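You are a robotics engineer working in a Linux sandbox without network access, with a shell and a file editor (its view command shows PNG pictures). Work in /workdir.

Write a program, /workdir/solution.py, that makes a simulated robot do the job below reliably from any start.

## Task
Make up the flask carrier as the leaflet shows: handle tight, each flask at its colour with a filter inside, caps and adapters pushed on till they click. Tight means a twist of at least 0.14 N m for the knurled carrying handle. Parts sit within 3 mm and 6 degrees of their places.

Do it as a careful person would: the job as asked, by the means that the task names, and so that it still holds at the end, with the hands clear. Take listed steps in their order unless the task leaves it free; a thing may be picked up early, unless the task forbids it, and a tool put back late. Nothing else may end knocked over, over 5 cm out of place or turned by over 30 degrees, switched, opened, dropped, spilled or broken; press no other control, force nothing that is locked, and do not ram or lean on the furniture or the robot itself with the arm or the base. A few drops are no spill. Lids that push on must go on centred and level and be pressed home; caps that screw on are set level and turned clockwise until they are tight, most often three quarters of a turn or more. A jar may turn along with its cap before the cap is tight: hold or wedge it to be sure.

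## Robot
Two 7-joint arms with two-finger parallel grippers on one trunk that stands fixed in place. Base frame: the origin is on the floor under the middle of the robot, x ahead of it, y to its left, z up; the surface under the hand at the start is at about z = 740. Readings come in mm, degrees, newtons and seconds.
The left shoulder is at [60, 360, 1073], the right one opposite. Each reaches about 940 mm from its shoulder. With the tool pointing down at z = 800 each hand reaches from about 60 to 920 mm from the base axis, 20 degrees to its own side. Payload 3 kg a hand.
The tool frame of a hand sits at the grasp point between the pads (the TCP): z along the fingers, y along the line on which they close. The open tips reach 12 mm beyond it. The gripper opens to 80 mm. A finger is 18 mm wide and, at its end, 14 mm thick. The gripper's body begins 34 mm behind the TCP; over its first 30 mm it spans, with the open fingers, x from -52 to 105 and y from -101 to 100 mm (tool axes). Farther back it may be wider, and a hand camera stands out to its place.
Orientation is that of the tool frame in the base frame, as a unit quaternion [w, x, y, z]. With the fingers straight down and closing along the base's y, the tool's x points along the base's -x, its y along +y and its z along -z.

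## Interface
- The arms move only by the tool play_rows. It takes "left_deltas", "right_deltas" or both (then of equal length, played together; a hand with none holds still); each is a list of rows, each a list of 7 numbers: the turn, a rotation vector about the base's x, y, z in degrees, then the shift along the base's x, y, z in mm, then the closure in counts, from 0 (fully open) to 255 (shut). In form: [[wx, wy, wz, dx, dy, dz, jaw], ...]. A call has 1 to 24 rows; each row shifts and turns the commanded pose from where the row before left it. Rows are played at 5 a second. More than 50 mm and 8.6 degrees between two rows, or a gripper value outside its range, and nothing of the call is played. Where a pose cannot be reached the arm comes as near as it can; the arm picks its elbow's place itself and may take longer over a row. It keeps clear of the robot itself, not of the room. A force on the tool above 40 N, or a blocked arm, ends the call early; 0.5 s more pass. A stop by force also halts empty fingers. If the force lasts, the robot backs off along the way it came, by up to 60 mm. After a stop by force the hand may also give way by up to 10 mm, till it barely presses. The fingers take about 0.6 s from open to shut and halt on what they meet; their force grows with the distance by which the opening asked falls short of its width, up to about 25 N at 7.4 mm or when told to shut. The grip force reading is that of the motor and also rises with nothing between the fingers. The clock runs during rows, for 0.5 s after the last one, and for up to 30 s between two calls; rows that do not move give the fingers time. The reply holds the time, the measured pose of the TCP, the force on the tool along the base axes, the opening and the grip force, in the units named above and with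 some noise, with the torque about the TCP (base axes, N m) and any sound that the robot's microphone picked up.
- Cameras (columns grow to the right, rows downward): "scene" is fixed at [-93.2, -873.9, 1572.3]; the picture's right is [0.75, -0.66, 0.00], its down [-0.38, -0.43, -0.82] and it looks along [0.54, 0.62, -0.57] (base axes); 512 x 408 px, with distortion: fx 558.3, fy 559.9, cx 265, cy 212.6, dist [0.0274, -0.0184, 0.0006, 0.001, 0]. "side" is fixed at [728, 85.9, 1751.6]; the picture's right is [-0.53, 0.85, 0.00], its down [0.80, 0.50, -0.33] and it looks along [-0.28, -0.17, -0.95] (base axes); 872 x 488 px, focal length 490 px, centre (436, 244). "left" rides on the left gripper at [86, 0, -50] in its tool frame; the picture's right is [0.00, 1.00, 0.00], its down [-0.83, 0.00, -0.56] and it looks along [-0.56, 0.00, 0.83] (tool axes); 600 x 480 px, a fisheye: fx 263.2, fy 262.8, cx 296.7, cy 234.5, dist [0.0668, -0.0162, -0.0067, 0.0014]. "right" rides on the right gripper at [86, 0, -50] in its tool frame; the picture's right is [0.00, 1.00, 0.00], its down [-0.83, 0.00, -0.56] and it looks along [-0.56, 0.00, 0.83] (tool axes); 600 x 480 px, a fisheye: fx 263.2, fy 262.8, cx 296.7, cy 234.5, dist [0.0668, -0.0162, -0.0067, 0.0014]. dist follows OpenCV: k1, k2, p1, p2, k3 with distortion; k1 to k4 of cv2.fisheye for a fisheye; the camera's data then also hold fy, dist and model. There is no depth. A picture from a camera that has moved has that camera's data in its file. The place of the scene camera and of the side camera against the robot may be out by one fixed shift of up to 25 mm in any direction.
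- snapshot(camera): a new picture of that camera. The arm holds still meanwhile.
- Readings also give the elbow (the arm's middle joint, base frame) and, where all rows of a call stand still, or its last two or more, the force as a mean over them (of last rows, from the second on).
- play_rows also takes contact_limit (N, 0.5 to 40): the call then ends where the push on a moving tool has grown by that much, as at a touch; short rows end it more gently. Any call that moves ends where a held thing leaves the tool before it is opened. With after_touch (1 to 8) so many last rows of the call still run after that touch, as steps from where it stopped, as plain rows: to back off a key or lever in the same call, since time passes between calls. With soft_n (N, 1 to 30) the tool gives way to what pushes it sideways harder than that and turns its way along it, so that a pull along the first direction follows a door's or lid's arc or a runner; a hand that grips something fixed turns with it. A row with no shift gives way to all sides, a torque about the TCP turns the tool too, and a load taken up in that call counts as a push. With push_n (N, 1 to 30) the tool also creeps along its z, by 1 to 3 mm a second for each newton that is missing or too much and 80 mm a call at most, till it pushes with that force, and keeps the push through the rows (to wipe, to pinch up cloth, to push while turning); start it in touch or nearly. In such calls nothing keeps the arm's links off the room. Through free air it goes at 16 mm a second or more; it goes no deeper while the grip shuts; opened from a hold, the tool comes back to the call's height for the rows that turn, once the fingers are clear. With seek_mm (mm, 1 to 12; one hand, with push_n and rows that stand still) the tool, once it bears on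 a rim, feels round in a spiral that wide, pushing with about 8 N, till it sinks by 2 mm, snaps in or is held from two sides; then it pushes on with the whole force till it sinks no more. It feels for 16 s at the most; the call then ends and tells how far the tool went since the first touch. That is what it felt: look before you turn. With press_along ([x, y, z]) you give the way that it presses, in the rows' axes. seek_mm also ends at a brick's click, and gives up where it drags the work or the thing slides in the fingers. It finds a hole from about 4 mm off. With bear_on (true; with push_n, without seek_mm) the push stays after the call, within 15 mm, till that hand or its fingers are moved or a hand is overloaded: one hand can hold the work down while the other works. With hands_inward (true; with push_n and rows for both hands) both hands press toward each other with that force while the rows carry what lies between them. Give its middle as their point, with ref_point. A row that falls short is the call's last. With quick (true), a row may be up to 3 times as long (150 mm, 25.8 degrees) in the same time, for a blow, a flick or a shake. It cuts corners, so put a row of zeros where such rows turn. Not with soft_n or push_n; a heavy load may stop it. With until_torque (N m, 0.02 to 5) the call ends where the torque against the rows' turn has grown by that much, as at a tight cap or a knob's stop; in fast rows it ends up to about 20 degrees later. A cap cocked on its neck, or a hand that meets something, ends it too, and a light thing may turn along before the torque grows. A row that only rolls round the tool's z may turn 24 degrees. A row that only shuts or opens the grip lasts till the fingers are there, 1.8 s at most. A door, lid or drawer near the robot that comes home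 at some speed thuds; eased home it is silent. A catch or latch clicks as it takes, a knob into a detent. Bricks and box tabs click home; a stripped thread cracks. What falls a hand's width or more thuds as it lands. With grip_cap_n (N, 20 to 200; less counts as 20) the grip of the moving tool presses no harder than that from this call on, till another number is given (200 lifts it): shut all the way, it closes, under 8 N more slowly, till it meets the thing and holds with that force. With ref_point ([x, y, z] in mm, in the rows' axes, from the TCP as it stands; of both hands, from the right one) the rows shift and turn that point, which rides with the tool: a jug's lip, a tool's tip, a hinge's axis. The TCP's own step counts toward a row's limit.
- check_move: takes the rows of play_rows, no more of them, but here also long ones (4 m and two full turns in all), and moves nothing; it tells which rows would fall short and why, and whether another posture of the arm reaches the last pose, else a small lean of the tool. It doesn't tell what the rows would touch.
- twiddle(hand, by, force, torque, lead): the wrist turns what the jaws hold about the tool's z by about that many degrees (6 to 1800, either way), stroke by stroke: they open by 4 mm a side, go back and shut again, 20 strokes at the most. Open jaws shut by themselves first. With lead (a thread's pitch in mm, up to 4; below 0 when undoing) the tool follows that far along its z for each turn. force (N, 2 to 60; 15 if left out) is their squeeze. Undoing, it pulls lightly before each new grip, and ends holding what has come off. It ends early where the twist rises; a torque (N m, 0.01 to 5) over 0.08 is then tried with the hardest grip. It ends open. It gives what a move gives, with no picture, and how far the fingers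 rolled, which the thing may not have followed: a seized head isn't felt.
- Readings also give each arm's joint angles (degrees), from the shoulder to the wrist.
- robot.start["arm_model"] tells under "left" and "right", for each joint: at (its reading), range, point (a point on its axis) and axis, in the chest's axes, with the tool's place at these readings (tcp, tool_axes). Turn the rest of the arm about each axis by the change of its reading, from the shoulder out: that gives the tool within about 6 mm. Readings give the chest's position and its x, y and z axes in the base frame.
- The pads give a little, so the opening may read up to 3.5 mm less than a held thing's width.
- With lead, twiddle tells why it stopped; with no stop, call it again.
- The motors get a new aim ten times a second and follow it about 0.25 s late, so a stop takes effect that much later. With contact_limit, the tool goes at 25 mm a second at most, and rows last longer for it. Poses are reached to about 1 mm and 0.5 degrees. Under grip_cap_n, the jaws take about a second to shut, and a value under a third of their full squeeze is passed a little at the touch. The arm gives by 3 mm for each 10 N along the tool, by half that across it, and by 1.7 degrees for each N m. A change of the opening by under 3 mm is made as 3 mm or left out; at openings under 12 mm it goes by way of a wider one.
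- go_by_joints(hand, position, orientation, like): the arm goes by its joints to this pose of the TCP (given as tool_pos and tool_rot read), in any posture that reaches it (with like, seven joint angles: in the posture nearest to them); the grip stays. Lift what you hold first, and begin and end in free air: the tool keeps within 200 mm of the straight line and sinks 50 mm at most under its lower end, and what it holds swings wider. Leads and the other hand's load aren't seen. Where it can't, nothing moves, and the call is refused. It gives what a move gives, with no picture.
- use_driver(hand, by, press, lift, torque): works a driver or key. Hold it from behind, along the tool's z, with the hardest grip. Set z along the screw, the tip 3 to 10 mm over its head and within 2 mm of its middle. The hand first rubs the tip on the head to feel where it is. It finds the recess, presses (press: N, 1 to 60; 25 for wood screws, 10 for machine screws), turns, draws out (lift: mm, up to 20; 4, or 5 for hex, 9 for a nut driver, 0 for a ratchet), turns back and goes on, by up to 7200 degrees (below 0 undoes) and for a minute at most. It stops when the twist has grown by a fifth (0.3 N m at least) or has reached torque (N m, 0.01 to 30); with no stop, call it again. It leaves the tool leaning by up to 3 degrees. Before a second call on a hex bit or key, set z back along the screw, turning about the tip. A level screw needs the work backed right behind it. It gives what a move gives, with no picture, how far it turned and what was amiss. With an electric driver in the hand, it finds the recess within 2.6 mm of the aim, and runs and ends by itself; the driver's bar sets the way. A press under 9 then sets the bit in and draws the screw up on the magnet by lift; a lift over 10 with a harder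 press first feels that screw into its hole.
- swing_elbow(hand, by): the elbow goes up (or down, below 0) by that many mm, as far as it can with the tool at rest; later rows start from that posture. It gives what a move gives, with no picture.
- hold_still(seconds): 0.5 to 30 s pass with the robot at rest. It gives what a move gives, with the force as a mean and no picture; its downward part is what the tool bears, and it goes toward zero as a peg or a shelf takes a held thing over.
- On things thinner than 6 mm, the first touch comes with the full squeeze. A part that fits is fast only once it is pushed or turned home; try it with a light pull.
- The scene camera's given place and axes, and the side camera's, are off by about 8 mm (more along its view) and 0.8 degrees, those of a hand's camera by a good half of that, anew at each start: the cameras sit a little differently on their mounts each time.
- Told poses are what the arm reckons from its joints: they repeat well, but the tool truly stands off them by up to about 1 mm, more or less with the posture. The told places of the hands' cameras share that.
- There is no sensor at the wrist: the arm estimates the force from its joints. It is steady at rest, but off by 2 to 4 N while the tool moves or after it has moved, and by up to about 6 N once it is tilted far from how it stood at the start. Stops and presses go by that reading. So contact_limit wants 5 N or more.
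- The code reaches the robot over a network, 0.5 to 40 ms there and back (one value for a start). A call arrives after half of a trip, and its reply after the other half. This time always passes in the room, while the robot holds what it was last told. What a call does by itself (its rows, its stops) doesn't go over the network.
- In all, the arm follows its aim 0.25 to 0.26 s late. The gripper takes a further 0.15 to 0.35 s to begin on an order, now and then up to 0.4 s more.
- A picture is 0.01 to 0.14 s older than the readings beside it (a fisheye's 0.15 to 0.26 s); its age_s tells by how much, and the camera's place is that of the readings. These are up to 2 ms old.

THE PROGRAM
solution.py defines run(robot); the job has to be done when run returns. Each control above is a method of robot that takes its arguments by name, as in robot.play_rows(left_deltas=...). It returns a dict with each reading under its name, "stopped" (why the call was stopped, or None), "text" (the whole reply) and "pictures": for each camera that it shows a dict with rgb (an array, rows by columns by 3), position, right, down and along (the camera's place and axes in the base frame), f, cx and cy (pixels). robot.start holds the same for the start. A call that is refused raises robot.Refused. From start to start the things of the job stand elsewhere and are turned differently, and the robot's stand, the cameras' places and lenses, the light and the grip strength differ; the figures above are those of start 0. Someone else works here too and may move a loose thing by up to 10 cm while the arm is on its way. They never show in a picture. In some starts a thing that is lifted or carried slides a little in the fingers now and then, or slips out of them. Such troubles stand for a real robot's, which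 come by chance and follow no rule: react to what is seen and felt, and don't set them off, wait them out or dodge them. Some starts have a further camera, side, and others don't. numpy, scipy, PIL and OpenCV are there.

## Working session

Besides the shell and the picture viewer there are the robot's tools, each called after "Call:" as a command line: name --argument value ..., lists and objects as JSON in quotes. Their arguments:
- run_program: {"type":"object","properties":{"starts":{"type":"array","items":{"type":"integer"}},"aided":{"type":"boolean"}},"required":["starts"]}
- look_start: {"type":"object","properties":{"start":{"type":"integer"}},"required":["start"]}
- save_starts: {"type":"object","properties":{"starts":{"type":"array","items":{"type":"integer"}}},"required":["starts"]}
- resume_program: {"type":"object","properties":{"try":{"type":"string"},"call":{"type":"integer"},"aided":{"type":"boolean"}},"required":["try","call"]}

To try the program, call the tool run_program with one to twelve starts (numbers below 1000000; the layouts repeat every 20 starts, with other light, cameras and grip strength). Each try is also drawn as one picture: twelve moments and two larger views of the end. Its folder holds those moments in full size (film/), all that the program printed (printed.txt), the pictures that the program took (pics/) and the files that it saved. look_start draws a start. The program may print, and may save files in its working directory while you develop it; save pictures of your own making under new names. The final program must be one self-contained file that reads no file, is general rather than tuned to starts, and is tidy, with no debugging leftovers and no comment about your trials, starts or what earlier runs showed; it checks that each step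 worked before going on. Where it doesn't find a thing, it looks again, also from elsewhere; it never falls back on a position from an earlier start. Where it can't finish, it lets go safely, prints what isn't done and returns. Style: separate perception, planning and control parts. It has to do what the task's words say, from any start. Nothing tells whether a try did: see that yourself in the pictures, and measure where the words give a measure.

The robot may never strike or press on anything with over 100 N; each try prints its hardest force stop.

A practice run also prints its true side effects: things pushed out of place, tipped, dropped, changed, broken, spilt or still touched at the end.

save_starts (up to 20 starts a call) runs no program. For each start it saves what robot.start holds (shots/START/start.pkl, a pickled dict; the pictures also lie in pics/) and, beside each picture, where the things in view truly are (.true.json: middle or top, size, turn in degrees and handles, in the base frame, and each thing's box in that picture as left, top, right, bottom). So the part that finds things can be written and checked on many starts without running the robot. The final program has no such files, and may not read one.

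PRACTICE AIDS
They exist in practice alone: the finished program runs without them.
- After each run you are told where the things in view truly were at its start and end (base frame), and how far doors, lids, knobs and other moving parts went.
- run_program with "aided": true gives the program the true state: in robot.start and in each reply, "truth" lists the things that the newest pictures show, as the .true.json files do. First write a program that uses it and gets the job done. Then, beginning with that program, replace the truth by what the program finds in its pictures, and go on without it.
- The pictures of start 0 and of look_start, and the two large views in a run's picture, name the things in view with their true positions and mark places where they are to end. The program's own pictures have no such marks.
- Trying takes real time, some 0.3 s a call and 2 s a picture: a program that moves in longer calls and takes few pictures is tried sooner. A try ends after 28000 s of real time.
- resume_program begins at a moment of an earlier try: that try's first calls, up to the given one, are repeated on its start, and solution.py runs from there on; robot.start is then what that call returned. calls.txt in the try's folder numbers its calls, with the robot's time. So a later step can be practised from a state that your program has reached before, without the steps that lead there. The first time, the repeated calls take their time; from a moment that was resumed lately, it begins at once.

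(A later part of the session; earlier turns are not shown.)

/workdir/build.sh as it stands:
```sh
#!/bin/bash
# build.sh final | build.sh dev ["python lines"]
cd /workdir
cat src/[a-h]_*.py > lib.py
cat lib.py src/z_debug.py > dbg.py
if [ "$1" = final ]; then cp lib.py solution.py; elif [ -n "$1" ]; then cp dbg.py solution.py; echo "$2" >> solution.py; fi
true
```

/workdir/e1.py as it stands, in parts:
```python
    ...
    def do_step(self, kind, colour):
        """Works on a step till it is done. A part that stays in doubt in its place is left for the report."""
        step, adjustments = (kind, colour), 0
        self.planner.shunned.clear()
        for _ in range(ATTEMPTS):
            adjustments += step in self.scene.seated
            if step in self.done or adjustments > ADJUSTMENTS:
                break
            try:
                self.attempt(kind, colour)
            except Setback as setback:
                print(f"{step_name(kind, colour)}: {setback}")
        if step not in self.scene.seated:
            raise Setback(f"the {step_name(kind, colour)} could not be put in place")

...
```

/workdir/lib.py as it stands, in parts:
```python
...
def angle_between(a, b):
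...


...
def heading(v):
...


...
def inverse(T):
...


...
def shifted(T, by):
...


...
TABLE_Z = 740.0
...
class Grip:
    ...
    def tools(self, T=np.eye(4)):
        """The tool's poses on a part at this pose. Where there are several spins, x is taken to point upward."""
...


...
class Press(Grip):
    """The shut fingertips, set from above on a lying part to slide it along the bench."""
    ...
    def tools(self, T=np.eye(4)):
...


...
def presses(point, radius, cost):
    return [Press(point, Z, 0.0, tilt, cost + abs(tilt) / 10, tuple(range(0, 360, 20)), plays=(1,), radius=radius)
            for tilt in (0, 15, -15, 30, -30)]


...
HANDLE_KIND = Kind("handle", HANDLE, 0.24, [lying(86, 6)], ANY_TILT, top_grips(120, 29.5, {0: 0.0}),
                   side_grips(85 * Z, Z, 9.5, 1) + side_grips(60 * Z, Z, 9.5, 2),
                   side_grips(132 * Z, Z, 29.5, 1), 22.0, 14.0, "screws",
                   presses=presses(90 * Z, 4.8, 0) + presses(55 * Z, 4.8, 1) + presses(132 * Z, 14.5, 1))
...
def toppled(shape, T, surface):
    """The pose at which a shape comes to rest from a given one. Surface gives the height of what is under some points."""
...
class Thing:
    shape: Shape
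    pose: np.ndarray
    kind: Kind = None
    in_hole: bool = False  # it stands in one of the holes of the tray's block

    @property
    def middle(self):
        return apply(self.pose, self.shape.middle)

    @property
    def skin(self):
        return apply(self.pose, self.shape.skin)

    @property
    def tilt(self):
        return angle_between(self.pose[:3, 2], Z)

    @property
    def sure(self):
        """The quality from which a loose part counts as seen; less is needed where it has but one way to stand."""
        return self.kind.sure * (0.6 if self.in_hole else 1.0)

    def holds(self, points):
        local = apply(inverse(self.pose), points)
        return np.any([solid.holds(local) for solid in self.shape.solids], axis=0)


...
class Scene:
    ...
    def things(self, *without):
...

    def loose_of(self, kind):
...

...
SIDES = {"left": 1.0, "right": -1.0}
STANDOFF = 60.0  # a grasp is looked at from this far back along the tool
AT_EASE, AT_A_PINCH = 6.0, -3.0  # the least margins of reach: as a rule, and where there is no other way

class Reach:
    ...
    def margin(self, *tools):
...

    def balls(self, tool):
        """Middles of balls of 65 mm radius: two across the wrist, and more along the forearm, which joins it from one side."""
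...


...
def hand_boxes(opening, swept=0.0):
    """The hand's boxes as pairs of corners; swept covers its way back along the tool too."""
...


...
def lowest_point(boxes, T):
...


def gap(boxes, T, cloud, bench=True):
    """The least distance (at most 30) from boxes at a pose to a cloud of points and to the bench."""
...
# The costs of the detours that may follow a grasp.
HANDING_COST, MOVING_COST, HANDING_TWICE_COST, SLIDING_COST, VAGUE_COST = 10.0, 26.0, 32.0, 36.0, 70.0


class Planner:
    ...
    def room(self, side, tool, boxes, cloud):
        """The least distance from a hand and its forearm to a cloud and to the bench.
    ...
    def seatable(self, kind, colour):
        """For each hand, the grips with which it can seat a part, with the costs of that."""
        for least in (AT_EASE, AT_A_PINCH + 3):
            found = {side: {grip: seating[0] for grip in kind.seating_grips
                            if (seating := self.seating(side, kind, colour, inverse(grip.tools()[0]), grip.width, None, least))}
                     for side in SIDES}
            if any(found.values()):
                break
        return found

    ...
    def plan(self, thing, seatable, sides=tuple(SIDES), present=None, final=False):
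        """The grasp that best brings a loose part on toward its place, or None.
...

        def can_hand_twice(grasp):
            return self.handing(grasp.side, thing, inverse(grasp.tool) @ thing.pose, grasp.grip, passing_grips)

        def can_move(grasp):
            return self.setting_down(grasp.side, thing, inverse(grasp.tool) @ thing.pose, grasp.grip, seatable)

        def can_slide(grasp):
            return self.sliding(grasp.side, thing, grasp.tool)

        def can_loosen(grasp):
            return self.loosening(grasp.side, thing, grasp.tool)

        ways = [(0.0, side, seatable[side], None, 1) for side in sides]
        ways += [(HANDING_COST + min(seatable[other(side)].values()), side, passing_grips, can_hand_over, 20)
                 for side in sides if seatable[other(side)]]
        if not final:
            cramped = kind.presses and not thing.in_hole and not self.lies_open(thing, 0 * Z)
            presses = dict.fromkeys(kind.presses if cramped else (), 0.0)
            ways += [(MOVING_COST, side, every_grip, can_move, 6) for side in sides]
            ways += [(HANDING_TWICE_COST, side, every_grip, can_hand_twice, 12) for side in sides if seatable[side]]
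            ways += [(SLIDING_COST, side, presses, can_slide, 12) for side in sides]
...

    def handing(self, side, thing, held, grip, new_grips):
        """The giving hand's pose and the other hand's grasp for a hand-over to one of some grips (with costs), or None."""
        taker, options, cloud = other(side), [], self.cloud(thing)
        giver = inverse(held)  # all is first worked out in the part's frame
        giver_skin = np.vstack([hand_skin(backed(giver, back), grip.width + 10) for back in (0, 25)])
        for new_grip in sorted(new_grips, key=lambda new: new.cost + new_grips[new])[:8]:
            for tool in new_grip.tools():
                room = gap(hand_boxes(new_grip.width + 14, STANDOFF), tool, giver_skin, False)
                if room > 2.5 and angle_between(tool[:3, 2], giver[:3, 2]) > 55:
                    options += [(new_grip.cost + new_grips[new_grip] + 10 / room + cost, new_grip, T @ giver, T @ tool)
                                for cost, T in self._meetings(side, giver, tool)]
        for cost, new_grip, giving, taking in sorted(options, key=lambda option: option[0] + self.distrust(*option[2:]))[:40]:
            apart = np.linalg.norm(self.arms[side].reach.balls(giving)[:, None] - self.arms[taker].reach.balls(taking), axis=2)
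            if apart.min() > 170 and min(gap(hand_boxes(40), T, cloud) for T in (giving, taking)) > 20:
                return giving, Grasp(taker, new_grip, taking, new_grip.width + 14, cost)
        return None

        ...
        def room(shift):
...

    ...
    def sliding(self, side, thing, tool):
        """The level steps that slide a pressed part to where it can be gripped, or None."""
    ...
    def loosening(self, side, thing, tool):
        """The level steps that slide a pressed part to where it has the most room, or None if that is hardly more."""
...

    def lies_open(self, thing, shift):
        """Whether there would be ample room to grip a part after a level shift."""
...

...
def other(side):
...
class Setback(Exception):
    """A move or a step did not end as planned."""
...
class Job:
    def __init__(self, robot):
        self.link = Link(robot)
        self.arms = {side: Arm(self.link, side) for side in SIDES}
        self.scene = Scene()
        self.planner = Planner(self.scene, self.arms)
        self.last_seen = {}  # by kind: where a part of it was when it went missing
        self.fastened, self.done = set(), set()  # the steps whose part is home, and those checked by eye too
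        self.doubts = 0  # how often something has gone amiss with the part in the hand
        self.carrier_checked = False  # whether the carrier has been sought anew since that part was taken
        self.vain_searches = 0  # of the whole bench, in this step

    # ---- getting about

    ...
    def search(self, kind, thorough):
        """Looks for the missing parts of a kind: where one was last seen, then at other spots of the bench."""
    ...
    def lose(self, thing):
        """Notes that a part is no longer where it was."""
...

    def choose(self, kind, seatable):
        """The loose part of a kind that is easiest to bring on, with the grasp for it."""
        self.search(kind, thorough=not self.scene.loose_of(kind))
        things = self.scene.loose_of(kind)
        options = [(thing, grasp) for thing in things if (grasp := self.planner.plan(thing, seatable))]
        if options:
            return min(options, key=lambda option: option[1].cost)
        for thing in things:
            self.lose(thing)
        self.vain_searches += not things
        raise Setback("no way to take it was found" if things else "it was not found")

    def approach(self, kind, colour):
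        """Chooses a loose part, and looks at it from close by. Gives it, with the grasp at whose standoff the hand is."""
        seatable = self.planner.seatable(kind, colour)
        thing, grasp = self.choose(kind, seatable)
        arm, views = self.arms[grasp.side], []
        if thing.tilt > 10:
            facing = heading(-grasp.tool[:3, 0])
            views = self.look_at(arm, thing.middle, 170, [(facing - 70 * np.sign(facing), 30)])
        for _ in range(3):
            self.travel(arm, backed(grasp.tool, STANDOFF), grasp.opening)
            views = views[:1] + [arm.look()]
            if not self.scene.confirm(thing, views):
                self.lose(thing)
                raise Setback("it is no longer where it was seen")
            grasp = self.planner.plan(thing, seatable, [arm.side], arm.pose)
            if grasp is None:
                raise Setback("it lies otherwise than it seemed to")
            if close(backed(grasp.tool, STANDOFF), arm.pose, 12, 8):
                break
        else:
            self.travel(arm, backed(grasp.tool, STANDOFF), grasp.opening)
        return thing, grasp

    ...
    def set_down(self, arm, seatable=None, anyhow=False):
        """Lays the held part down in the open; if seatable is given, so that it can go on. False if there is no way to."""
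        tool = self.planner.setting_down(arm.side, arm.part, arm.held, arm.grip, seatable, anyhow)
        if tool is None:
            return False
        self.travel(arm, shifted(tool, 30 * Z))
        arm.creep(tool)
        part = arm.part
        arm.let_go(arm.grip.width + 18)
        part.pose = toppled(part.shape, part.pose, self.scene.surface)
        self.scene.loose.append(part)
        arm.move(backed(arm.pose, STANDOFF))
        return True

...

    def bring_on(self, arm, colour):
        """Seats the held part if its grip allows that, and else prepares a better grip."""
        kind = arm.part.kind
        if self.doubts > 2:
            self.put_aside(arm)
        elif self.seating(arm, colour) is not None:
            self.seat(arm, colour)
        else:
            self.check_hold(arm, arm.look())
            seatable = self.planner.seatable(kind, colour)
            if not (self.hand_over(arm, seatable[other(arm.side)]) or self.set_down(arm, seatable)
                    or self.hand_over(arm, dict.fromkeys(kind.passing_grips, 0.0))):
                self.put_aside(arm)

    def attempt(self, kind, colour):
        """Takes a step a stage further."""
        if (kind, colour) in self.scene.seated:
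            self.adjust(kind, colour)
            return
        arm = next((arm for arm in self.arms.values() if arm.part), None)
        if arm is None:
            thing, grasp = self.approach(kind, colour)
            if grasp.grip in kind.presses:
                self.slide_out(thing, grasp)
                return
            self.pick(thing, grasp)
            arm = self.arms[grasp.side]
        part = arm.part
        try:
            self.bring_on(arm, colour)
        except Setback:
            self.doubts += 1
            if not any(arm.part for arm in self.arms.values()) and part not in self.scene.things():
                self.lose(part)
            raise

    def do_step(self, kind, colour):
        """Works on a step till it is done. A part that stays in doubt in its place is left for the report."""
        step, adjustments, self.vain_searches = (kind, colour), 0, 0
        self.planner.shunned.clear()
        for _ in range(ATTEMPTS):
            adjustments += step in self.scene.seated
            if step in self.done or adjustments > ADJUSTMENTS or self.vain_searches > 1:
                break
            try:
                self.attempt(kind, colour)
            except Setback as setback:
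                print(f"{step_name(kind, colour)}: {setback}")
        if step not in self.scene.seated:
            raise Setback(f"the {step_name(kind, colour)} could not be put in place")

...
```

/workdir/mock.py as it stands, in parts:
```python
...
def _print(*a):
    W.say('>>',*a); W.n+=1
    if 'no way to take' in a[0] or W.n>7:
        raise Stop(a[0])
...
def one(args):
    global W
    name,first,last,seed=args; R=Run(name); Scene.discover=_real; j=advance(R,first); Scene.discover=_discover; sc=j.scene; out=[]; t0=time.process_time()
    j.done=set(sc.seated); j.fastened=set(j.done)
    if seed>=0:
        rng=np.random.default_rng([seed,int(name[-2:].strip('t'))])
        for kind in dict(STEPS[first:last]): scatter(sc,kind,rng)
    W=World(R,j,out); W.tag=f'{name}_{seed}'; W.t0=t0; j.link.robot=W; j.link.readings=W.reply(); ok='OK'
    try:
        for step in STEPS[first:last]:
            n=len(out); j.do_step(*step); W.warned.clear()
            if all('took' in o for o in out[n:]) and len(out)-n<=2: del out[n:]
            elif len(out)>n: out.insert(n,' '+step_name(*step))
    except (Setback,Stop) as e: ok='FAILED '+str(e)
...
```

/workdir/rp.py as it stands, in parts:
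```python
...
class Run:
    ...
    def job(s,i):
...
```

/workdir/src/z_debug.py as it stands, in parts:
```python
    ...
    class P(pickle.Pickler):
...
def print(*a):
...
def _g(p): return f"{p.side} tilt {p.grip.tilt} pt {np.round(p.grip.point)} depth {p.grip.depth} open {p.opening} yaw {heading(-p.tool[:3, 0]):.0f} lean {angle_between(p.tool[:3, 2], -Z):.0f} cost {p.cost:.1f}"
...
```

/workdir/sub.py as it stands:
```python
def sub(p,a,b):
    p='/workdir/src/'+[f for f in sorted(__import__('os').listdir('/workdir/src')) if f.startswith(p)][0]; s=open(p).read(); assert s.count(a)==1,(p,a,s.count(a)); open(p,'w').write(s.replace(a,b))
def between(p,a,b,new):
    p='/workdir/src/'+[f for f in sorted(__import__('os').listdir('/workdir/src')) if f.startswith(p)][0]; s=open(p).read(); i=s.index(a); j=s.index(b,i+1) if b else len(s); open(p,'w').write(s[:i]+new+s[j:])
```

```bash
cd /workdir; sed -n 20,75p runs/022_start45/debug.txt | cut -c1-200 | grep -v "^       "; cat > t56.py <<'EOF'
from rp import *
import time
R=Run('031_start205'); j=R.job(2); sc=j.scene; P=j.planner
th=sc.loose_of(HANDLE_KIND)[0]
side='right'; reach=j.arms[side].reach
own,cloud=th.skin,P.cloud(th)
parts={('leaflet' if t is sc.leaflet else 'tray' if t is sc.tray else t.kind.name if t.kind else 'fix')+str(i):t.skin for i,t in enumerate(sc.things(th))}
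rows=[]
for grip in HANDLE_KIND.grips+list(HANDLE_KIND.presses):
    for tool in grip.tools(th.pose):
        if angle_between(tool[:3,2],-Z)>65: continue
        play=grip.plays[-1]; boxes=hand_boxes(grip.width+play,STANDOFF)
        g={k:gap(boxes,tool,c,False) for k,c in parts.items()}; g['bench']=lowest_point(boxes,tool)-TABLE_Z
        k=min(g,key=g.get)
        lifted=min(gap(hand_boxes(grip.width), shifted(tool, rise * Z), cloud) for rise in (15, 35, 60))
        b=reach.balls(tool); fa={k2:np.linalg.norm(c-b[:,None],axis=2).min()-65 for k2,c in parts.items()}; k2=min(fa,key=fa.get)
        rows.append((min(g[k],lifted),f"{type(grip).__name__} pt {grip.point[2]} tilt {grip.tilt} d {grip.depth} yaw {heading(-tool[:3,0]):.0f} lean {angle_between(tool[:3,2],-Z):.0f} z {tool[:3,2].round(2)} hand {k} {g[k]:.1f} lifted {lifted:.1f} fore {k2} {fa[k2]:.1f} margin {reach.margin(tool):.0f}"))
for r in sorted(rows,key=lambda r:-r[0])[:45]: print(r[1])
EOF
python3 t56.py
```

```text
   #52 t80 == state 0: handle
   #52 t80 choose 5.4s right tilt 0 pt [  0.   0. 132.] depth 0.0 open 1.0 yaw 10 lean 0 cost 48.0
   #60 t104 confirm True q 0.38 at [ 798.4 -188.5  751.2] tilt 86.6 | err [1.4 0.5 0.2] true tilt 86
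   #64 t116 [play_rows] stopped=stopped in row 3 (right hand): the force on the tool changed by as much as was asked; the commanded pose now lies on the row's line, as far along as t heard=None
   #72 t131 slid [  16. -119.   -0.] of [  16. -120.    0.]
   #72 t131 == state 1: handle
   #76 t135    NEW POS knurled carrying handle [ 807. -309.  751.] yaw -7.0 tilt 87
   #79 t140 discover handle 1/1 4s
   #79 t140 choose 4.5s right tilt 90 pt [ 0.  0. 85.] depth 4 open 27.5 yaw 88 lean 4 cost 17.3
   #85 t150 confirm True q 0.50 at [ 807.8 -308.7  751.4] tilt 86.6 | err [0.8 0.3 0.4] true tilt 87
   #93 t160 took w 8.8 F 26.1 right tilt 90 pt [ 0.  0. 85.] depth 4 open 27.5 yaw 88 lean 3 cost 16.4
   #95 t162    in hand: true [14.7 -0.4  4.7] tilt 87 believed [13.2 -0.   4. ] w 8.8
   #95 t162 held q 0.53 moved [ 0.1 -0.3 -0.1] at [ 808.  -308.7  805.9] tilt 86.5 | err [-0.   1.3  0.9] true tilt 87
   #101 t172    in hand: true [14.4  0.   3.9] tilt 58 believed [13.3 -0.3  3.9] w 8.8
   #102 t172    in hand: true [14.4  0.   3.9] tilt 58 believed [13.3 -0.3  3.9] w 8.8
   #102 t172 held q 0.41 moved [-0.2 -0.1 -0.3] at [472.9 -42.2 977.5] tilt 57.1 | err [0.9 0.8 0.5] true tilt 58
   #104 t174    in hand: true [14.3  0.2  3.9] tilt 58 believed [13.1 -0.4  3.8] w 8.8
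   #105 t174    in hand: true [14.3  0.2  3.9] tilt 58 believed [13.1 -0.4  3.8] w 8.8
   #105 t174 held q 0.41 moved [-0.1 -0.  -0.1] at [473.  -42.2 977.5] tilt 57.0 | err [1.  0.8 0.5] true tilt 58
   #105 t174 show left tilt 0 pt [  0.   0. 132.] depth 0.0 open 43.5 yaw -57 lean 57 cost 0.8
   #113 t184 took w 29.1 F 26.1 left tilt 0 pt [  0.   0. 132.] depth 0.0 open 43.5 yaw -57 lean 57 cost 0.8
   #116 t187    in hand: true [ 0.  -0.7 60.9] tilt 57 believed [-0.  -0.  60.2] w 29.1
   #117 t187    in hand: true [ 0.  -0.7 60.9] tilt 57 believed [-0.  -0.  60.2] w 29.1
   #117 t187 held q 0.47 moved [-0.3  0.1  0.2] at [473.1 -42.5 977.5] tilt 57.2 | err [1.1 0.5 0.5] true tilt 57
   #118 t189 hand_over True 1.3s
   #118 t189 == state 2: handle
   #123 t196    in hand: true [ 0.1  0.2 61.4] tilt 0 believed [-0.4 -0.2 59.8] w 29.1
   #123 t196 held q 0.70 moved [0.2 0.1 0.4] at [662.2 104.6 892.3] tilt 0.3 | err [ 0.2 -0.4  1.3] true tilt 0
   #123 t196 carrier True q 0.82 yaw 24.1 at [662.4 103.8 758. ] tilt 0.0 | err [ 0.4 -1.2 -0. ] true tilt 0
   #125 t198    in hand: true [ 0.6 -0.1 60.7] tilt 0 believed [-0.2 -0.1 60.1] w 29.1
   #125 t198 held q 0.73 moved [-0.2 -0.3 -0.1] at [662.8 103.3 859.7] tilt 0.5 | err [ 0.8 -0.7  0.7] true tilt 0
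   #125 t198 carrier True q 0.83 yaw 24.1 at [662.8 103.6 758. ] tilt 0.0 | err [ 0.8 -1.4  0. ] true tilt 0
   #135 t210 lower 6.4 False 912.6:1 910.4:0 908.7:-0 906.6:-0 904.2:-0 902.4:-1 900.3:2 900.2:7 900.2:5 F [-3.8  1.6  5.5]
   #137 t312 [twiddle] stopped=the twist at the wrist rose to the torque asked for heard=None
   #142 t317 twist 0.28
   #151 t326 twist 0.22
   #153 t340 [twiddle] stopped=the twist at the wrist rose to the torque asked for heard=None
   #158 t346 twist -0.26
   #162 t350 twist 0.26
   #166 t354    NEW POS knurled carrying handle [662. 105. 834.] yaw 13.0 tilt 0
   #166 t354 seated handle True q 0.50 dz 0.3  at [661.3 104.8 834.1] tilt 0.5 | err [-0.7 -0.2  0.1] true tilt 0
   #166 t354 == state 3: red flask at red
   #166 t354 choose 0.1s left tilt 0 pt [  0.   0. 106.] depth 0.0 open 48.5 yaw -0 lean 0 cost 0.6
   #170 t361 confirm True q 0.46 at [755.8 336.7 799. ] tilt 0.2 | err [ 1.8 -0.3  0. ] true tilt 0
   #178 t371 took w 30.4 F 26.3 left tilt 0 pt [  0.   0. 106.] depth 0.0 open 48.5 yaw -0 lean 0 cost 0.6
   #179 t372 [play_rows] stopped=stopped in row 5 (left hand): the held thing left the tool; the commanded pose is now the measured one heard=None
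red flask at red: the part slipped out of the hand
   #180 t374 == state 4: red flask at red
   #186 t381 discover red flask 1/1 1s
   #186 t381 choose 0.8s left tilt 0 pt [  0.   0. 106.] depth 0.0 open 48.5 yaw -30 lean 0 cost 0.9
   #189 t385 confirm True q 0.48 at [754.5 336.9 800. ] tilt 0.1 | err [ 0.5 -0.1  1. ] true tilt 0
   #197 t395 took w 30.2 F 26.2 left tilt 0 pt [  0.   0. 106.] depth 0.0 open 48.5 yaw -30 lean 0 cost 0.6
   #201 t401    in hand: true [ 0.5  0.5 53.2] tilt 0 believed [ 0. -0. 53.] w 30.2
   #201 t401 held q 0.52 moved [-0.5  0.2 -0.1] at [564.8  59.4 874.3] tilt 0.4 | err [ 0.8 -0.6  0.3] true tilt 0
   #201 t401 carrier True q 0.59 yaw 24.1 at [662.7 104.2 758. ] tilt 0.0 | err [ 0.7 -0.8  0. ] true tilt 0
   #203 t403    in hand: true [ 0.8  0.3 54.1] tilt 0 believed [-0.5  0.2 52.9] w 30.2
Press pt 132.0 tilt -15 d 0.0 yaw 10 lean 15 z [-0.2 -0.  -1. ] hand adapter7 16.0 lifted 28.5 fore adapter7 111.0 margin -20
Press pt 132.0 tilt -15 d 0.0 yaw -10 lean 15 z [-0.2  0.  -1. ] hand adapter5 10.2 lifted 15.7 fore adapter7 108.3 margin -19
Press pt 90.0 tilt -15 d 0.0 yaw 10 lean 15 z [-0.2 -0.  -1. ] hand tray1 9.1 lifted 15.1 fore adapter7 101.9 margin -18
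Press pt 132.0 tilt -30 d 0.0 yaw -10 lean 30 z [-0.5  0.1 -0.9] hand leaflet3 8.6 lifted 16.1 fore leaflet3 83.7 margin -43
Press pt 132.0 tilt -30 d 0.0 yaw 10 lean 30 z [-0.5 -0.1 -0.9] hand leaflet3 8.0 lifted 15.4 fore leaflet3 83.2 margin -49
Press pt 132.0 tilt -15 d 0.0 yaw 30 lean 15 z [-0.2 -0.1 -1. ] hand leaflet3 6.0 lifted 12.7 fore adapter7 112.2 margin -22
Press pt 55.0 tilt -30 d 0.0 yaw 10 lean 30 z [-0.5 -0.1 -0.9] hand leaflet3 5.9 lifted 13.8 fore leaflet3 82.8 margin -42
Press pt 90.0 tilt -30 d 0.0 yaw 10 lean 30 z [-0.5 -0.1 -0.9] hand leaflet3 3.8 lifted 11.1 fore leaflet3 77.8 margin -47
Press pt 90.0 tilt -30 d 0.0 yaw -10 lean 30 z [-0.5  0.1 -0.9] hand leaflet3 3.2 lifted 10.4 fore leaflet3 81.6 margin -41
Press pt 55.0 tilt 15 d 0.0 yaw 170 lean 15 z [-0.2  0.  -1. ] hand adapter5 2.7 lifted 5.5 fore adapter5 94.6 margin -8
Press pt 55.0 tilt -15 d 0.0 yaw -10 lean 15 z [-0.2  0.  -1. ] hand adapter5 2.7 lifted 8.8 fore adapter5 93.9 margin -12
Press pt 55.0 tilt -15 d 0.0 yaw 10 lean 15 z [-0.2 -0.  -1. ] hand adapter7 2.7 lifted 8.8 fore adapter7 98.2 margin -13
Press pt 55.0 tilt -30 d 0.0 yaw -10 lean 30 z [-0.5  0.1 -0.9] hand leaflet3 2.5 lifted 9.9 fore leaflet3 91.4 margin -40
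Press pt 55.0 tilt 30 d 0.0 yaw 170 lean 30 z [-0.5  0.1 -0.9] hand leaflet3 2.5 lifted 5.5 fore leaflet3 91.9 margin -35
Press pt 90.0 tilt -15 d 0.0 yaw 30 lean 15 z [-0.2 -0.1 -1. ] hand adapter7 2.1 lifted 8.1 fore adapter7 98.5 margin -17
Press pt 132.0 tilt 0 d 0.0 yaw 50 lean 0 z [ 0.  0. -1.] hand leaflet3 1.2 lifted 6.5 fore adapter6 95.2 margin 7
Press pt 90.0 tilt -15 d 0.0 yaw -10 lean 15 z [-0.2  0.  -1. ] hand adapter5 0.4 lifted 5.7 fore adapter5 99.5 margin -13
Press pt 55.0 tilt -30 d 0.0 yaw 30 lean 30 z [-0.4 -0.2 -0.9] hand leaflet3 -0.2 lifted 2.3 fore leaflet3 91.8 margin -38
Press pt 132.0 tilt 0 d 0.0 yaw -10 lean 0 z [ 0.  0. -1.] hand adapter7 -0.6 lifted 8.5 fore adapter6 95.8 margin 6
Press pt 132.0 tilt 15 d 0.0 yaw 50 lean 15 z [ 0.2  0.2 -1. ] hand adapter7 -1.0 lifted 5.3 fore adapter6 72.2 margin 26
Press pt 90.0 tilt -30 d 0.0 yaw 30 lean 30 z [-0.4 -0.2 -0.9] hand leaflet3 -1.5 lifted 3.5 fore leaflet3 92.3 margin -46
Press pt 132.0 tilt -30 d 0.0 yaw 110 lean 30 z [ 0.2 -0.5 -0.9] hand adapter6 -2.6 lifted 3.6 fore adapter6 102.8 margin 2
Press pt 132.0 tilt 30 d 0.0 yaw -70 lean 30 z [ 0.2 -0.5 -0.9] hand adapter6 -2.6 lifted 3.6 fore adapter6 104.1 margin 3
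Press pt 132.0 tilt 0 d 0.0 yaw 30 lean 0 z [ 0.  0. -1.] hand adapter6 -2.6 lifted 12.2 fore adapter6 95.8 margin 6
Press pt 132.0 tilt -15 d 0.0 yaw -30 lean 15 z [-0.2  0.1 -1. ] hand adapter7 -2.7 lifted 6.9 fore adapter7 104.4 margin -16
Press pt 132.0 tilt 0 d 0.0 yaw 10 lean 0 z [ 0.  0. -1.] hand adapter6 -2.8 lifted 12.2 fore adapter6 95.2 margin 7
Grip pt 132.0 tilt 70 d 7.5 yaw 81 lean 26 z [ 0.3 -0.3 -0.9] hand tray1 -3.0 lifted 7.4 fore adapter6 59.1 margin 20
Press pt 132.0 tilt -30 d 0.0 yaw -30 lean 30 z [-0.4  0.2 -0.9] hand leaflet3 -3.1 lifted 1.9 fore leaflet3 95.7 margin -33
Press pt 132.0 tilt 0 d 0.0 yaw -150 lean 0 z [ 0.  0. -1.] hand adapter7 -3.8 lifted 1.2 fore adapter6 95.2 margin 7
Press pt 132.0 tilt -30 d 0.0 yaw 30 lean 30 z [-0.4 -0.2 -0.9] hand leaflet3 -3.8 lifted 0.8 fore leaflet3 93.3 margin -50
Press pt 132.0 tilt 0 d 0.0 yaw -130 lean 0 z [ 0.  0. -1.] hand adapter7 -4.2 lifted 6.5 fore adapter6 95.8 margin -4
Grip pt 132.0 tilt 70 d 6 yaw 81 lean 26 z [ 0.3 -0.3 -0.9] hand tray1 -4.5 lifted 7.2 fore adapter6 57.6 margin 19
Press pt 132.0 tilt -15 d 0.0 yaw 110 lean 15 z [ 0.1 -0.2 -1. ] hand adapter7 -4.5 lifted 2.8 fore adapter6 98.4 margin 7
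Press pt 132.0 tilt 15 d 0.0 yaw -70 lean 15 z [ 0.1 -0.2 -1. ] hand adapter7 -4.5 lifted 2.8 fore adapter6 99.5 margin 5
Press pt 132.0 tilt -15 d 0.0 yaw 50 lean 15 z [-0.2 -0.2 -1. ] hand leaflet3 -4.6 lifted 0.7 fore adapter7 112.6 margin -21
Press pt 132.0 tilt -15 d 0.0 yaw -170 lean 15 z [ 0.2  0.  -1. ] hand adapter7 -4.8 lifted -0.9 fore adapter6 68.9 margin 30
Grip pt 60.0 tilt 90 d 7.5 yaw 88 lean 11 z [ 0.2  0.1 -1. ] hand adapter6 -4.0 lifted -5.1 fore adapter4 49.8 margin 32
Press pt 132.0 tilt 15 d 0.0 yaw -130 lean 15 z [-0.2 -0.2 -1. ] hand leaflet3 -5.3 lifted -0.7 fore adapter7 112.1 margin -16
Grip pt 60.0 tilt -90 d 7.5 yaw -92 lean 11 z [ 0.2  0.1 -1. ] hand adapter5 -5.4 lifted -5.1 fore adapter4 53.8 margin 23
Press pt 55.0 tilt 15 d 0.0 yaw -70 lean 15 z [ 0.1 -0.2 -1. ] hand leaflet3 -5.5 lifted -2.6 fore adapter6 64.0 margin 18
Grip pt 132.0 tilt 70 d 4 yaw 81 lean 26 z [ 0.3 -0.3 -0.9] hand bench -5.7 lifted 6.4 fore adapter6 55.7 margin 19
Grip pt 60.0 tilt 90 d 6 yaw 88 lean 11 z [ 0.2  0.1 -1. ] hand tray1 -4.4 lifted -5.9 fore adapter4 48.3 margin 31
Grip pt 60.0 tilt -90 d 6 yaw -92 lean 11 z [ 0.2  0.1 -1. ] hand adapter5 -5.4 lifted -5.9 fore adapter4 52.4 margin 23
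Press pt 132.0 tilt 0 d 0.0 yaw -110 lean 0 z [ 0.  0. -1.] hand leaflet3 -5.9 lifted -1.8 fore adapter6 94.7 margin -9
Press pt 132.0 tilt 0 d 0.0 yaw 70 lean 0 z [ 0.  0. -1.] hand leaflet3 -5.9 lifted -1.8 fore adapter6 95.8 margin 6
```

```bash
cd /workdir; sed -i "s/^ALL=.*/ALL=['031_start200','031_start201','030_start122','031_start203','030_start124','031_start205','031_start206','031_start207','031_start208','031_start209','028_start110','030_start111','028_start112','030_start113','031_start214','030_start135','030_start116','031_start217','031_start218','031_start219']/" mock.py; sed -i "s/int(name\[-2:\].strip('t'))/int(name.split('start')[1])%20/" mock.py; time timeout 570 python3 mock.py 0:1 0,1,2,3 > m0.txt 2>&1; grep -c OK m0.txt; grep FAILED m0.txt; grep '!!!\|SLOW' m0.txt | head -20
```

```text
76
== 028_start112 seed 0: FAILED handle: no way to take it was found t 0 cpu 3
== 031_start205 seed 2: FAILED handle: no way to take it was found t 0 cpu 2
== 031_start218 seed 2: FAILED handle: no way to take it was found t 0 cpu 3
== 028_start112 seed 3: FAILED handle: no way to take it was found t 0 cpu 4
  t16 !!! handle hits adapter 5 [ 574. -180.  793.]
  t6 !!! reach right -3.600947547146759 [ 823. -263. 1079.]
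  t5 !!! reach right -5.407825722923198 [ 825. -281. 1080.]
  t14 !!! handle hits adapter 6 [ 526. -428.  798.]
  t16 !!! handle hits fixture 6 [ 818. -283.  760.]
  t15 !!! handle hits fixture 8 [ 812. -426.  756.]
  t14 !!! handle hits fixture 4 [ 706. -303.  761.]
  t15 !!! handle hits adapter 8 [ 679. -397.  795.]
  t16 !!! handle hits adapter 8 [ 681. -180.  802.]
  t14 !!! handle hits adapter 7 [ 632. -318.  776.]
  t14 !!! handle hits adapter 6 [ 708. -298.  784.]
  t5 !!! reach right -5.441812051785327 [ 809. -173. 1080.]
  t16 !!! handle hits adapter 18 [ 695. -408.  801.]
  t43 !!! handle hits adapter 13 [ 775. -186.  757.]
  t15 !!! handle hits adapter 7 [ 650. -160.  800.]
real	3m55.143s
user	7m36.004s
sys	0m3.250s
```

```bash
cd /workdir; grep -c slid m0.txt; awk '/^==/{h=$0} /slid/{print h; }' m0.txt | uniq -c | sort -rn | head -20; (time timeout 570 python3 mock.py 13:17 0 > m1.txt 2>&1); grep -c OK m1.txt; grep FAILED m1.txt; grep '!!!\|SLOW' m1.txt | head -20
```

```text
16
      1 == 031_start217 seed 2: OK t 92 cpu 9
      1 == 031_start217 seed 1: OK t 120 cpu 13
      1 == 031_start214 seed 2: OK t 91 cpu 9
      1 == 031_start208 seed 1: OK t 122 cpu 13
      1 == 031_start206 seed 1: OK t 93 cpu 12
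      1 == 031_start205 seed 3: OK t 93 cpu 14
      1 == 031_start205 seed 0: OK t 113 cpu 12
      1 == 031_start203 seed 1: OK t 94 cpu 10
      1 == 031_start201 seed 3: OK t 93 cpu 12
      1 == 031_start200 seed 3: OK t 89 cpu 14
      1 == 030_start135 seed 3: OK t 92 cpu 9
      1 == 030_start124 seed 2: OK t 97 cpu 14
      1 == 030_start122 seed 0: OK t 90 cpu 19
      1 == 030_start113 seed 3: OK t 95 cpu 9
      1 == 030_start113 seed 0: OK t 91 cpu 10
      1 == 028_start112 seed 1: OK t 94 cpu 14
19
== 030_start122 seed 0: FAILED the adapter at green could not be put in place t 481 cpu 102
  t44 !!! adapter hits fixture 4 [ 465. -301.  765.]
  t128 !!! adapter hits fixture 11 [ 632. -244.  756.]
  t106 !!! adapter hits fixture 4 [ 768. -304.  757.]
  t15 !!! adapter hits fixture 11 [ 638. -381.  776.]
  t0 SLOW plan 32
real	8m31.488s
user	16m16.658s
sys	0m22.720s
```

```bash
cd /workdir; grep -A60 "FAILED" m1.txt | awk 'NR>1 && /^==/{exit} {print}' | cut -c1-150; awk '/^==/{h=$0} /slid/{print h; }' m1.txt | uniq -c | sort -rn | head -20
```

```text
== 030_start122 seed 0: FAILED the adapter at green could not be put in place t 481 cpu 102
  t187 took [ 740. -410.  748.] right -90 [ 0. 13. 60.] cost 31
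  t196 set down [ 552. -298.  752.]
  t207 took [ 552. -298.  752.] right -90 [ 0. 13. 60.] cost 31
  t216 set down [ 682. -148.  748.]
  t226 took [ 682. -148.  748.] right -90 [ 0. 13. 60.] cost 36
  t234 set down [ 552. -298.  752.]
  t245 took [ 552. -298.  752.] right -90 [ 0. 13. 60.] cost 31
  t254 set down [ 682. -148.  748.]
  t264 took [ 682. -148.  748.] right -90 [ 0. 13. 60.] cost 36
  t272 set down [ 552. -298.  752.]
  t283 took [ 552. -298.  752.] right -90 [ 0. 13. 60.] cost 31
  t292 set down [ 682. -148.  748.]
  t302 took [ 682. -148.  748.] right -90 [ 0. 13. 60.] cost 36
  t310 set down [ 552. -298.  752.]
  t321 took [ 552. -298.  752.] right -90 [ 0. 13. 60.] cost 31
  t329 set down [ 682. -148.  748.]
  t339 took [ 682. -148.  748.] right -90 [ 0. 13. 60.] cost 36
  t348 set down [ 552. -298.  752.]
  t359 took [ 552. -298.  752.] right -90 [ 0. 13. 60.] cost 31
  t367 set down [ 682. -148.  748.]
  t377 took [ 682. -148.  748.] right -90 [ 0. 13. 60.] cost 36
  t386 set down [ 552. -298.  752.]
  t397 took [ 552. -298.  752.] right -90 [ 0. 13. 60.] cost 31
  t405 set down [ 682. -148.  748.]
  t415 took [ 682. -148.  748.] right -90 [ 0. 13. 60.] cost 36
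  t424 set down [ 552. -298.  752.]
  t435 took [ 552. -298.  752.] right -90 [ 0. 13. 60.] cost 31
  t443 set down [ 682. -148.  748.]
  t453 took [ 682. -148.  748.] right -90 [ 0. 13. 60.] cost 36
  t461 set down [ 552. -298.  752.]
  t473 took [ 552. -298.  752.] right -90 [ 0. 13. 60.] cost 31
  t481 set down [ 682. -148.  748.]
      2 == 031_start219 seed 0: OK t 313 cpu 59
      2 == 031_start217 seed 0: OK t 325 cpu 100
      2 == 030_start116 seed 0: OK t 332 cpu 65
      1 == 031_start218 seed 0: OK t 240 cpu 24
      1 == 031_start214 seed 0: OK t 285 cpu 36
      1 == 031_start207 seed 0: OK t 275 cpu 69
      1 == 031_start206 seed 0: OK t 278 cpu 44
      1 == 031_start205 seed 0: OK t 252 cpu 44
      1 == 030_start113 seed 0: OK t 278 cpu 62
      1 == 030_start111 seed 0: OK t 289 cpu 71
```

```bash
cd /workdir; cat > e2.py <<'EOF'
from sub import *
sub('b_','''    in_hole: bool = False  # it stands in one of the holes of the tray's block
''','''    in_hole: bool = False  # it stands in one of the holes of the tray's block
    moves: int = 0  # how often it has been laid down to be taken anew
''')
sub('b_','''    return [Press(point, Z, 0.0, tilt, cost + abs(tilt) / 10, tuple(range(0, 360, 20)), plays=(1,), radius=radius)
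            for tilt in (0, 15, -15, 30, -30)]''','''    return [Press(point, Z, 0.0, tilt, cost + abs(tilt) / 10, tuple(range(0, 360, 20)), plays=(1,), radius=radius)
            for tilt in (0, 4, -4, 15, -15, 30, -30)]''')
sub('e_','''AT_EASE, AT_A_PINCH = 6.0, -3.0  # the least margins of reach: as a rule, and where there is no other way''',
'''AT_EASE, AT_A_STRETCH, AT_A_PINCH = 6.0, 0.0, -3.0  # the least margins of reach, for ever fewer other ways''')
sub('e_','for least in (AT_EASE, AT_A_PINCH + 3):','for least in (AT_EASE, AT_A_STRETCH):')
between('e_','''        def can_hand_twice(grasp):''','''        def can_move(grasp):''','''        def can_hand_twice(grasp):
            held = inverse(grasp.tool) @ thing.pose
            return self.handing(grasp.side, thing, held, grasp.grip, passing_grips if seatable[grasp.side] else {})

''')
between('e_','''        ways = [(0.0, side, seatable[side], None, 1) for side in sides]''','''    def handing(self''','''        ways = [(0.0, side, seatable[side], None, 1, AT_EASE) for side in sides]
        ways += [(HANDING_COST + min(seatable[other(side)].values()), side, passing_grips, can_hand_over, 20, AT_EASE)
                 for side in sides if seatable[other(side)]]
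        if not final:
            cramped = kind.presses and not thing.in_hole and not self.lies_open(thing, 0 * Z)
            presses = dict.fromkeys(kind.presses if cramped else (), 0.0)
            later = min([*seatable["left"].values(), *seatable["right"].values()], default=0.0) + AGAIN_COST * thing.moves
            detours = [(MOVING_COST, every_grip, can_move, 6, AT_EASE),
                       (HANDING_TWICE_COST, every_grip, can_hand_twice, 12, AT_EASE),
                       (SLIDING_COST, presses, can_slide, 12, AT_A_STRETCH),
                       (VAGUE_COST, every_grip, None, 1, AT_A_STRETCH),
                       (VAGUE_COST + 10, presses, can_loosen, 12, AT_A_STRETCH)]
            ways += [(cost + later, side, *how) for cost, *how in detours for side in sides]
        for detour, side, grips, works, tries, least in ways:
            grasps = self.grasps(side, thing, grips, present, least, most - detour)
            for grasp in itertools.islice(grasps, tries * (detour < most)):
                if works is None or works(grasp) is not None:
                    grasp.cost += detour
                    best, most = grasp, grasp.cost
                    break
        return best

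    def hindrances(self, thing, seatable):
        """The loose neighbours of a part. Those come first without which it is easiest to take, then the nearest."""
        def distance(neighbour):
            return np.linalg.norm(neighbour.middle - thing.middle)

        def cost_without(neighbour):
            self.scene.loose.remove(neighbour)
            grasp = self.plan(thing, seatable)
            self.scene.loose.append(neighbour)
            return grasp.cost if grasp else np.inf

        near = [neighbour for neighbour in self.scene.loose if neighbour.kind is not thing.kind and distance(neighbour) < 170]
        return sorted(sorted(near, key=distance)[:5], key=cost_without)

''')
sub('e_','''HANDING_COST, MOVING_COST, HANDING_TWICE_COST, SLIDING_COST, VAGUE_COST = 10.0, 26.0, 32.0, 36.0, 70.0
''','''HANDING_COST, MOVING_COST, HANDING_TWICE_COST, SLIDING_COST, VAGUE_COST = 10.0, 24.0, 30.0, 34.0, 70.0
AGAIN_COST = 15.0  # of a further detour, for each time that the part has been laid down
NOWHERE = {side: {} for side in SIDES}  # the grips that seat a part which is only to be laid aside
''')
sub('g_','''        self.vain_searches = 0  # of the whole bench, in this step
''','''        self.vain_searches = 0  # of the whole bench, in this step
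        self.vain_plans = 0  # how often in this step a part was seen but no grasp was found
''')
between('g_','''    def choose(self, kind, seatable):''','''        arm, views = self.arms[grasp.side], []''','''    def choose(self, kind, seatable):
        """The loose part of a kind that is easiest to bring on, with the grasp for it.

        If none can be taken even after a new look, it is a neighbour that has to make room.
        """
        self.search(kind, thorough=not self.scene.loose_of(kind))
        things = self.scene.loose_of(kind)
        options = [(thing, grasp) for thing in things if (grasp := self.planner.plan(thing, seatable))]
        if options:
            return min(options, key=lambda option: option[1].cost)
        for thing in things if self.vain_plans else ():
            for neighbour in self.planner.hindrances(thing, seatable):
                if grasp := self.planner.plan(neighbour, NOWHERE):
                    return neighbour, grasp
        for thing in things:
            self.lose(thing)
        self.vain_plans += bool(things)
        self.vain_searches += not things
        raise Setback("no way to take it was found" if things else "it was not found")

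    def approach(self, kind, colour):
        """Chooses a loose part, and looks at it from close by. Gives it, with the grasp at whose standoff the hand is."""
        seatable = self.planner.seatable(kind, colour)
        thing, grasp = self.choose(kind, seatable)
        seatable = seatable if thing.kind is kind else NOWHERE
''')
sub('g_','''            if grasp is None:
                raise Setback("it lies otherwise than it seemed to")''','''            if grasp is None:
                self.vain_plans += 1
                raise Setback("it lies otherwise than it seemed to")''')
sub('g_','''        part.pose = toppled(part.shape, part.pose, self.scene.surface)
        self.scene.loose.append(part)''','''        part.pose = toppled(part.shape, part.pose, self.scene.surface)
        part.moves += 1
        self.scene.loose.append(part)''')
sub('g_','''    def bring_on(self, arm, colour):
        """Seats the held part if its grip allows that, and else prepares a better grip."""
        kind = arm.part.kind
        if self.doubts > 2:
''','''    def bring_on(self, arm, kind, colour):
        """Seats the held part if its grip allows that, and else prepares a better grip. One of another kind is laid aside."""
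        if self.doubts > 2 or arm.part.kind is not kind:
''')
sub('g_','if grasp.grip in kind.presses:','if grasp.grip in thing.kind.presses:')
sub('g_','self.bring_on(arm, colour)','self.bring_on(arm, kind, colour)')
sub('g_','''        step, adjustments, self.vain_searches = (kind, colour), 0, 0
''','''        step, adjustments = (kind, colour), 0
        self.vain_searches = self.vain_plans = 0
''')
EOF
python3 e2.py; ./build.sh; sed -i "s/if 'no way to take' in a\[0\] or W.n>7:/if W.n>5:/" mock.py; time python3 mock.py 0:1 -1,2 031_start205;  python3 mock.py 0:1 0,3 028_start112; python3 mock.py 0:1 2 031_start218;  python3 mock.py 13:17 0 030_start122
```

```text
== 031_start205 seed -1: OK t 124 cpu 17
 handle
  t24 slid [ 16. -16.   0.] to [ 820. -203.  751.]
  t57 slid [   8. -112.    0.] to [ 824. -316.  751.]
  t76 took [ 824. -316.  751.] right 90 [ 0.  0. 85.] cost 17
  t94 took [568. -43. 987.] left 0 [  0.   0. 132.] cost 1
== 031_start205 seed 2: OK t 124 cpu 18
 handle
  t24 slid [ 16. -16.   0.] to [ 820. -203.  751.]
  t57 slid [   8. -112.    0.] to [ 824. -316.  751.]
  t76 took [ 824. -316.  751.] right 90 [ 0.  0. 85.] cost 17
  t94 took [568. -43. 987.] left 0 [  0.   0. 132.] cost 1
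== 028_start112 seed 3: OK t 125 cpu 19
 handle
  t24 slid [16. 56.  0.] to [ 727. -104.  762.]
  t50 took [ 727. -104.  762.] right -110 [  0.   0. 132.] cost 32
  t66 set down [ 572. -428.  751.]
  t77 took [ 572. -428.  751.] right -90 [ 0.  0. 60.] cost 15
  t95 took [592. -43. 977.] left 0 [  0.   0. 132.] cost 2
== 028_start112 seed 0: OK t 122 cpu 25
 handle
  t24 slid [ 8. 48.  0.] to [ 765. -117.  751.]
  t56 slid [ 0. 72.  0.] to [767. -42. 751.]
  t74 took [767. -42. 751.] right 90 [ 0.  0. 60.] cost 19
  t93 took [564. -43. 987.] left 0 [  0.   0. 132.] cost 1
== 031_start218 seed 2: OK t 92 cpu 38
 handle
  t0 >> handle: no way to take it was found
  t19 took [ 692. -212.  789.] right 70 [ 0. 23. 70.] cost 74
  t30 set down [ 526. -478.  748.]
  t43 took [ 719. -228.  771.] right 90 [ 0.  0. 60.] cost 18
  t61 took [546. -43. 977.] left 0 [  0.   0. 132.] cost 1
== 030_start122 seed 0: OK t 242 cpu 18
real	0m18.434s
user	0m34.568s
sys	0m0.831s
```

```bash
cd /workdir; cat > t55.py <<'EOF'
from rp import *
import time
R=Run('031_start205')
for st in (0,2,5,8):
  j=R.job(st); sc=j.scene; P=j.planner
  for t in sc.things(): t.moves=0
  if not sc.loose_of(HANDLE_KIND): continue
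  th=sc.loose_of(HANDLE_KIND)[0]; side='right'
  print('state',st,th.middle)
  gs=list(itertools.islice(P.grasps(side,th,dict.fromkeys(HANDLE_KIND.presses,0.),least=0),12))
  for g in gs:
    t=time.time(); s=P.sliding(side,th,g.tool); l=P.loosening(side,th,g.tool); extra=(None if s is None else s.sum(0),None if l is None else l.sum(0),round(time.time()-t,1))
    print('    ',dbg._g(g),'margin',round(j.arms[side].reach.margin(g.tool)),'room',round(P.room(side,g.tool,hand_boxes(1,60),P.cloud(th)),1),extra)
  if st==2:
    seat=P.seatable(HANDLE_KIND,None)
    for n in list(sc.loose):
      if n is not th and np.linalg.norm(n.middle-th.middle)<170:
        sc.loose.remove(n); g=P.plan(th,seat); sc.loose.append(n); h=P.plan(n,NOWHERE)
        print('without',n.kind.name,n.middle,g and dbg._g(g),'| itself',h and dbg._g(h))
EOF
python3 t55.py
```

```text
state 0 [ 798.2 -187.5  751.9]
     right tilt 4 pt [  0.   0. 132.] depth 0.0 open 1.0 yaw 50 lean 4 cost 8.5 margin 13 room 2.2 (None, None, 0.3)
     right tilt 0 pt [  0.   0. 132.] depth 0.0 open 1.0 yaw 50 lean 0 cost 16.2 margin 7 room 1.0 (None, None, 0.3)
     right tilt -4 pt [  0.   0. 132.] depth 0.0 open 1.0 yaw 10 lean 4 cost 19.6 margin 1 room 5.4 (None, None, 0.2)
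     right tilt 0 pt [  0.   0. 132.] depth 0.0 open 1.0 yaw 30 lean 0 cost 22.5 margin 6 room -2.8 (None, array([ 16., -16.,   0.]), 0.8)
state 2 [ 797.6 -187.6  751.2]
     right tilt 4 pt [  0.   0. 132.] depth 0.0 open 1.0 yaw 50 lean 4 cost 8.6 margin 13 room 2.0 (None, None, 0.3)
     right tilt 0 pt [  0.   0. 132.] depth 0.0 open 1.0 yaw 50 lean 0 cost 15.7 margin 7 room 1.2 (None, None, 0.3)
     right tilt -4 pt [  0.   0. 132.] depth 0.0 open 1.0 yaw 10 lean 4 cost 19.5 margin 1 room 5.6 (array([  24., -136.,    0.]), array([  24., -136.,    0.]), 1.3)
without adapter [ 679.7 -245.8  788.9] right tilt -4 pt [  0.   0. 132.] depth 0.0 open 1.0 yaw 10 lean 4 cost 53.9 | itself right tilt 25 pt [ 0.  0. 44.] depth 0.0 open 30.0 yaw 1 lean 21 cost 71.0
without adapter [ 741.3 -245.6  788.8] right tilt 0 pt [ 0.  0. 55.] depth 0.0 open 1.0 yaw 170 lean 0 cost 42.2 | itself right tilt 70 pt [ 0. 23. 70.] depth 0 open 30.0 yaw -0 lean 21 cost 74.4
without adapter [ 679.7 -162.   788.6] right tilt 4 pt [  0.   0. 132.] depth 0.0 open 1.0 yaw 10 lean 4 cost 85.5 | itself right tilt 25 pt [ 0.  0. 44.] depth 0.0 open 30.0 yaw -1 lean 20 cost 71.1
without adapter [ 740.9 -161.9  789. ] right tilt 15 pt [  0.   0. 132.] depth 0.0 open 1.0 yaw -10 lean 15 cost 38.9 | itself right tilt 70 pt [ 0. 23. 70.] depth 0 open 30.0 yaw -0 lean 21 cost 74.5
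without filter [ 677.  -288.6  750.4] right tilt -4 pt [  0.   0. 132.] depth 0.0 open 1.0 yaw 10 lean 4 cost 53.9 | itself right tilt 0 pt [ 0.  0. 18.] depth 0.0 open 47.0 yaw -84 lean 13 cost 72.6
state 5 [ 797.8 -187.6  751.4]
     right tilt 4 pt [  0.   0. 132.] depth 0.0 open 1.0 yaw 50 lean 4 cost 8.4 margin 13 room 2.0 (None, None, 0.3)
     right tilt 0 pt [  0.   0. 132.] depth 0.0 open 1.0 yaw 50 lean 0 cost 15.0 margin 7 room 1.4 (None, None, 0.3)
     right tilt 0 pt [  0.   0. 132.] depth 0.0 open 1.0 yaw -10 lean 0 cost 18.0 margin 6 room -0.2 (array([  24., -128.,    0.]), array([  32., -104.,    0.]), 2.0)
     right tilt -4 pt [  0.   0. 132.] depth 0.0 open 1.0 yaw 10 lean 4 cost 19.4 margin 1 room 5.9 (array([  24., -136.,    0.]), array([  24., -136.,    0.]), 1.4)
state 8 [ 797.7 -187.4  751.2]
     right tilt 4 pt [  0.   0. 132.] depth 0.0 open 1.0 yaw 50 lean 4 cost 8.3 margin 13 room 2.2 (None, None, 0.3)
     right tilt 0 pt [  0.   0. 132.] depth 0.0 open 1.0 yaw 50 lean 0 cost 15.8 margin 7 room 1.1 (None, None, 0.3)
     right tilt -4 pt [  0.   0. 132.] depth 0.0 open 1.0 yaw 10 lean 4 cost 19.5 margin 1 room 5.5 (array([  24., -136.,    0.]), array([  24., -136.,    0.]), 1.5)
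```

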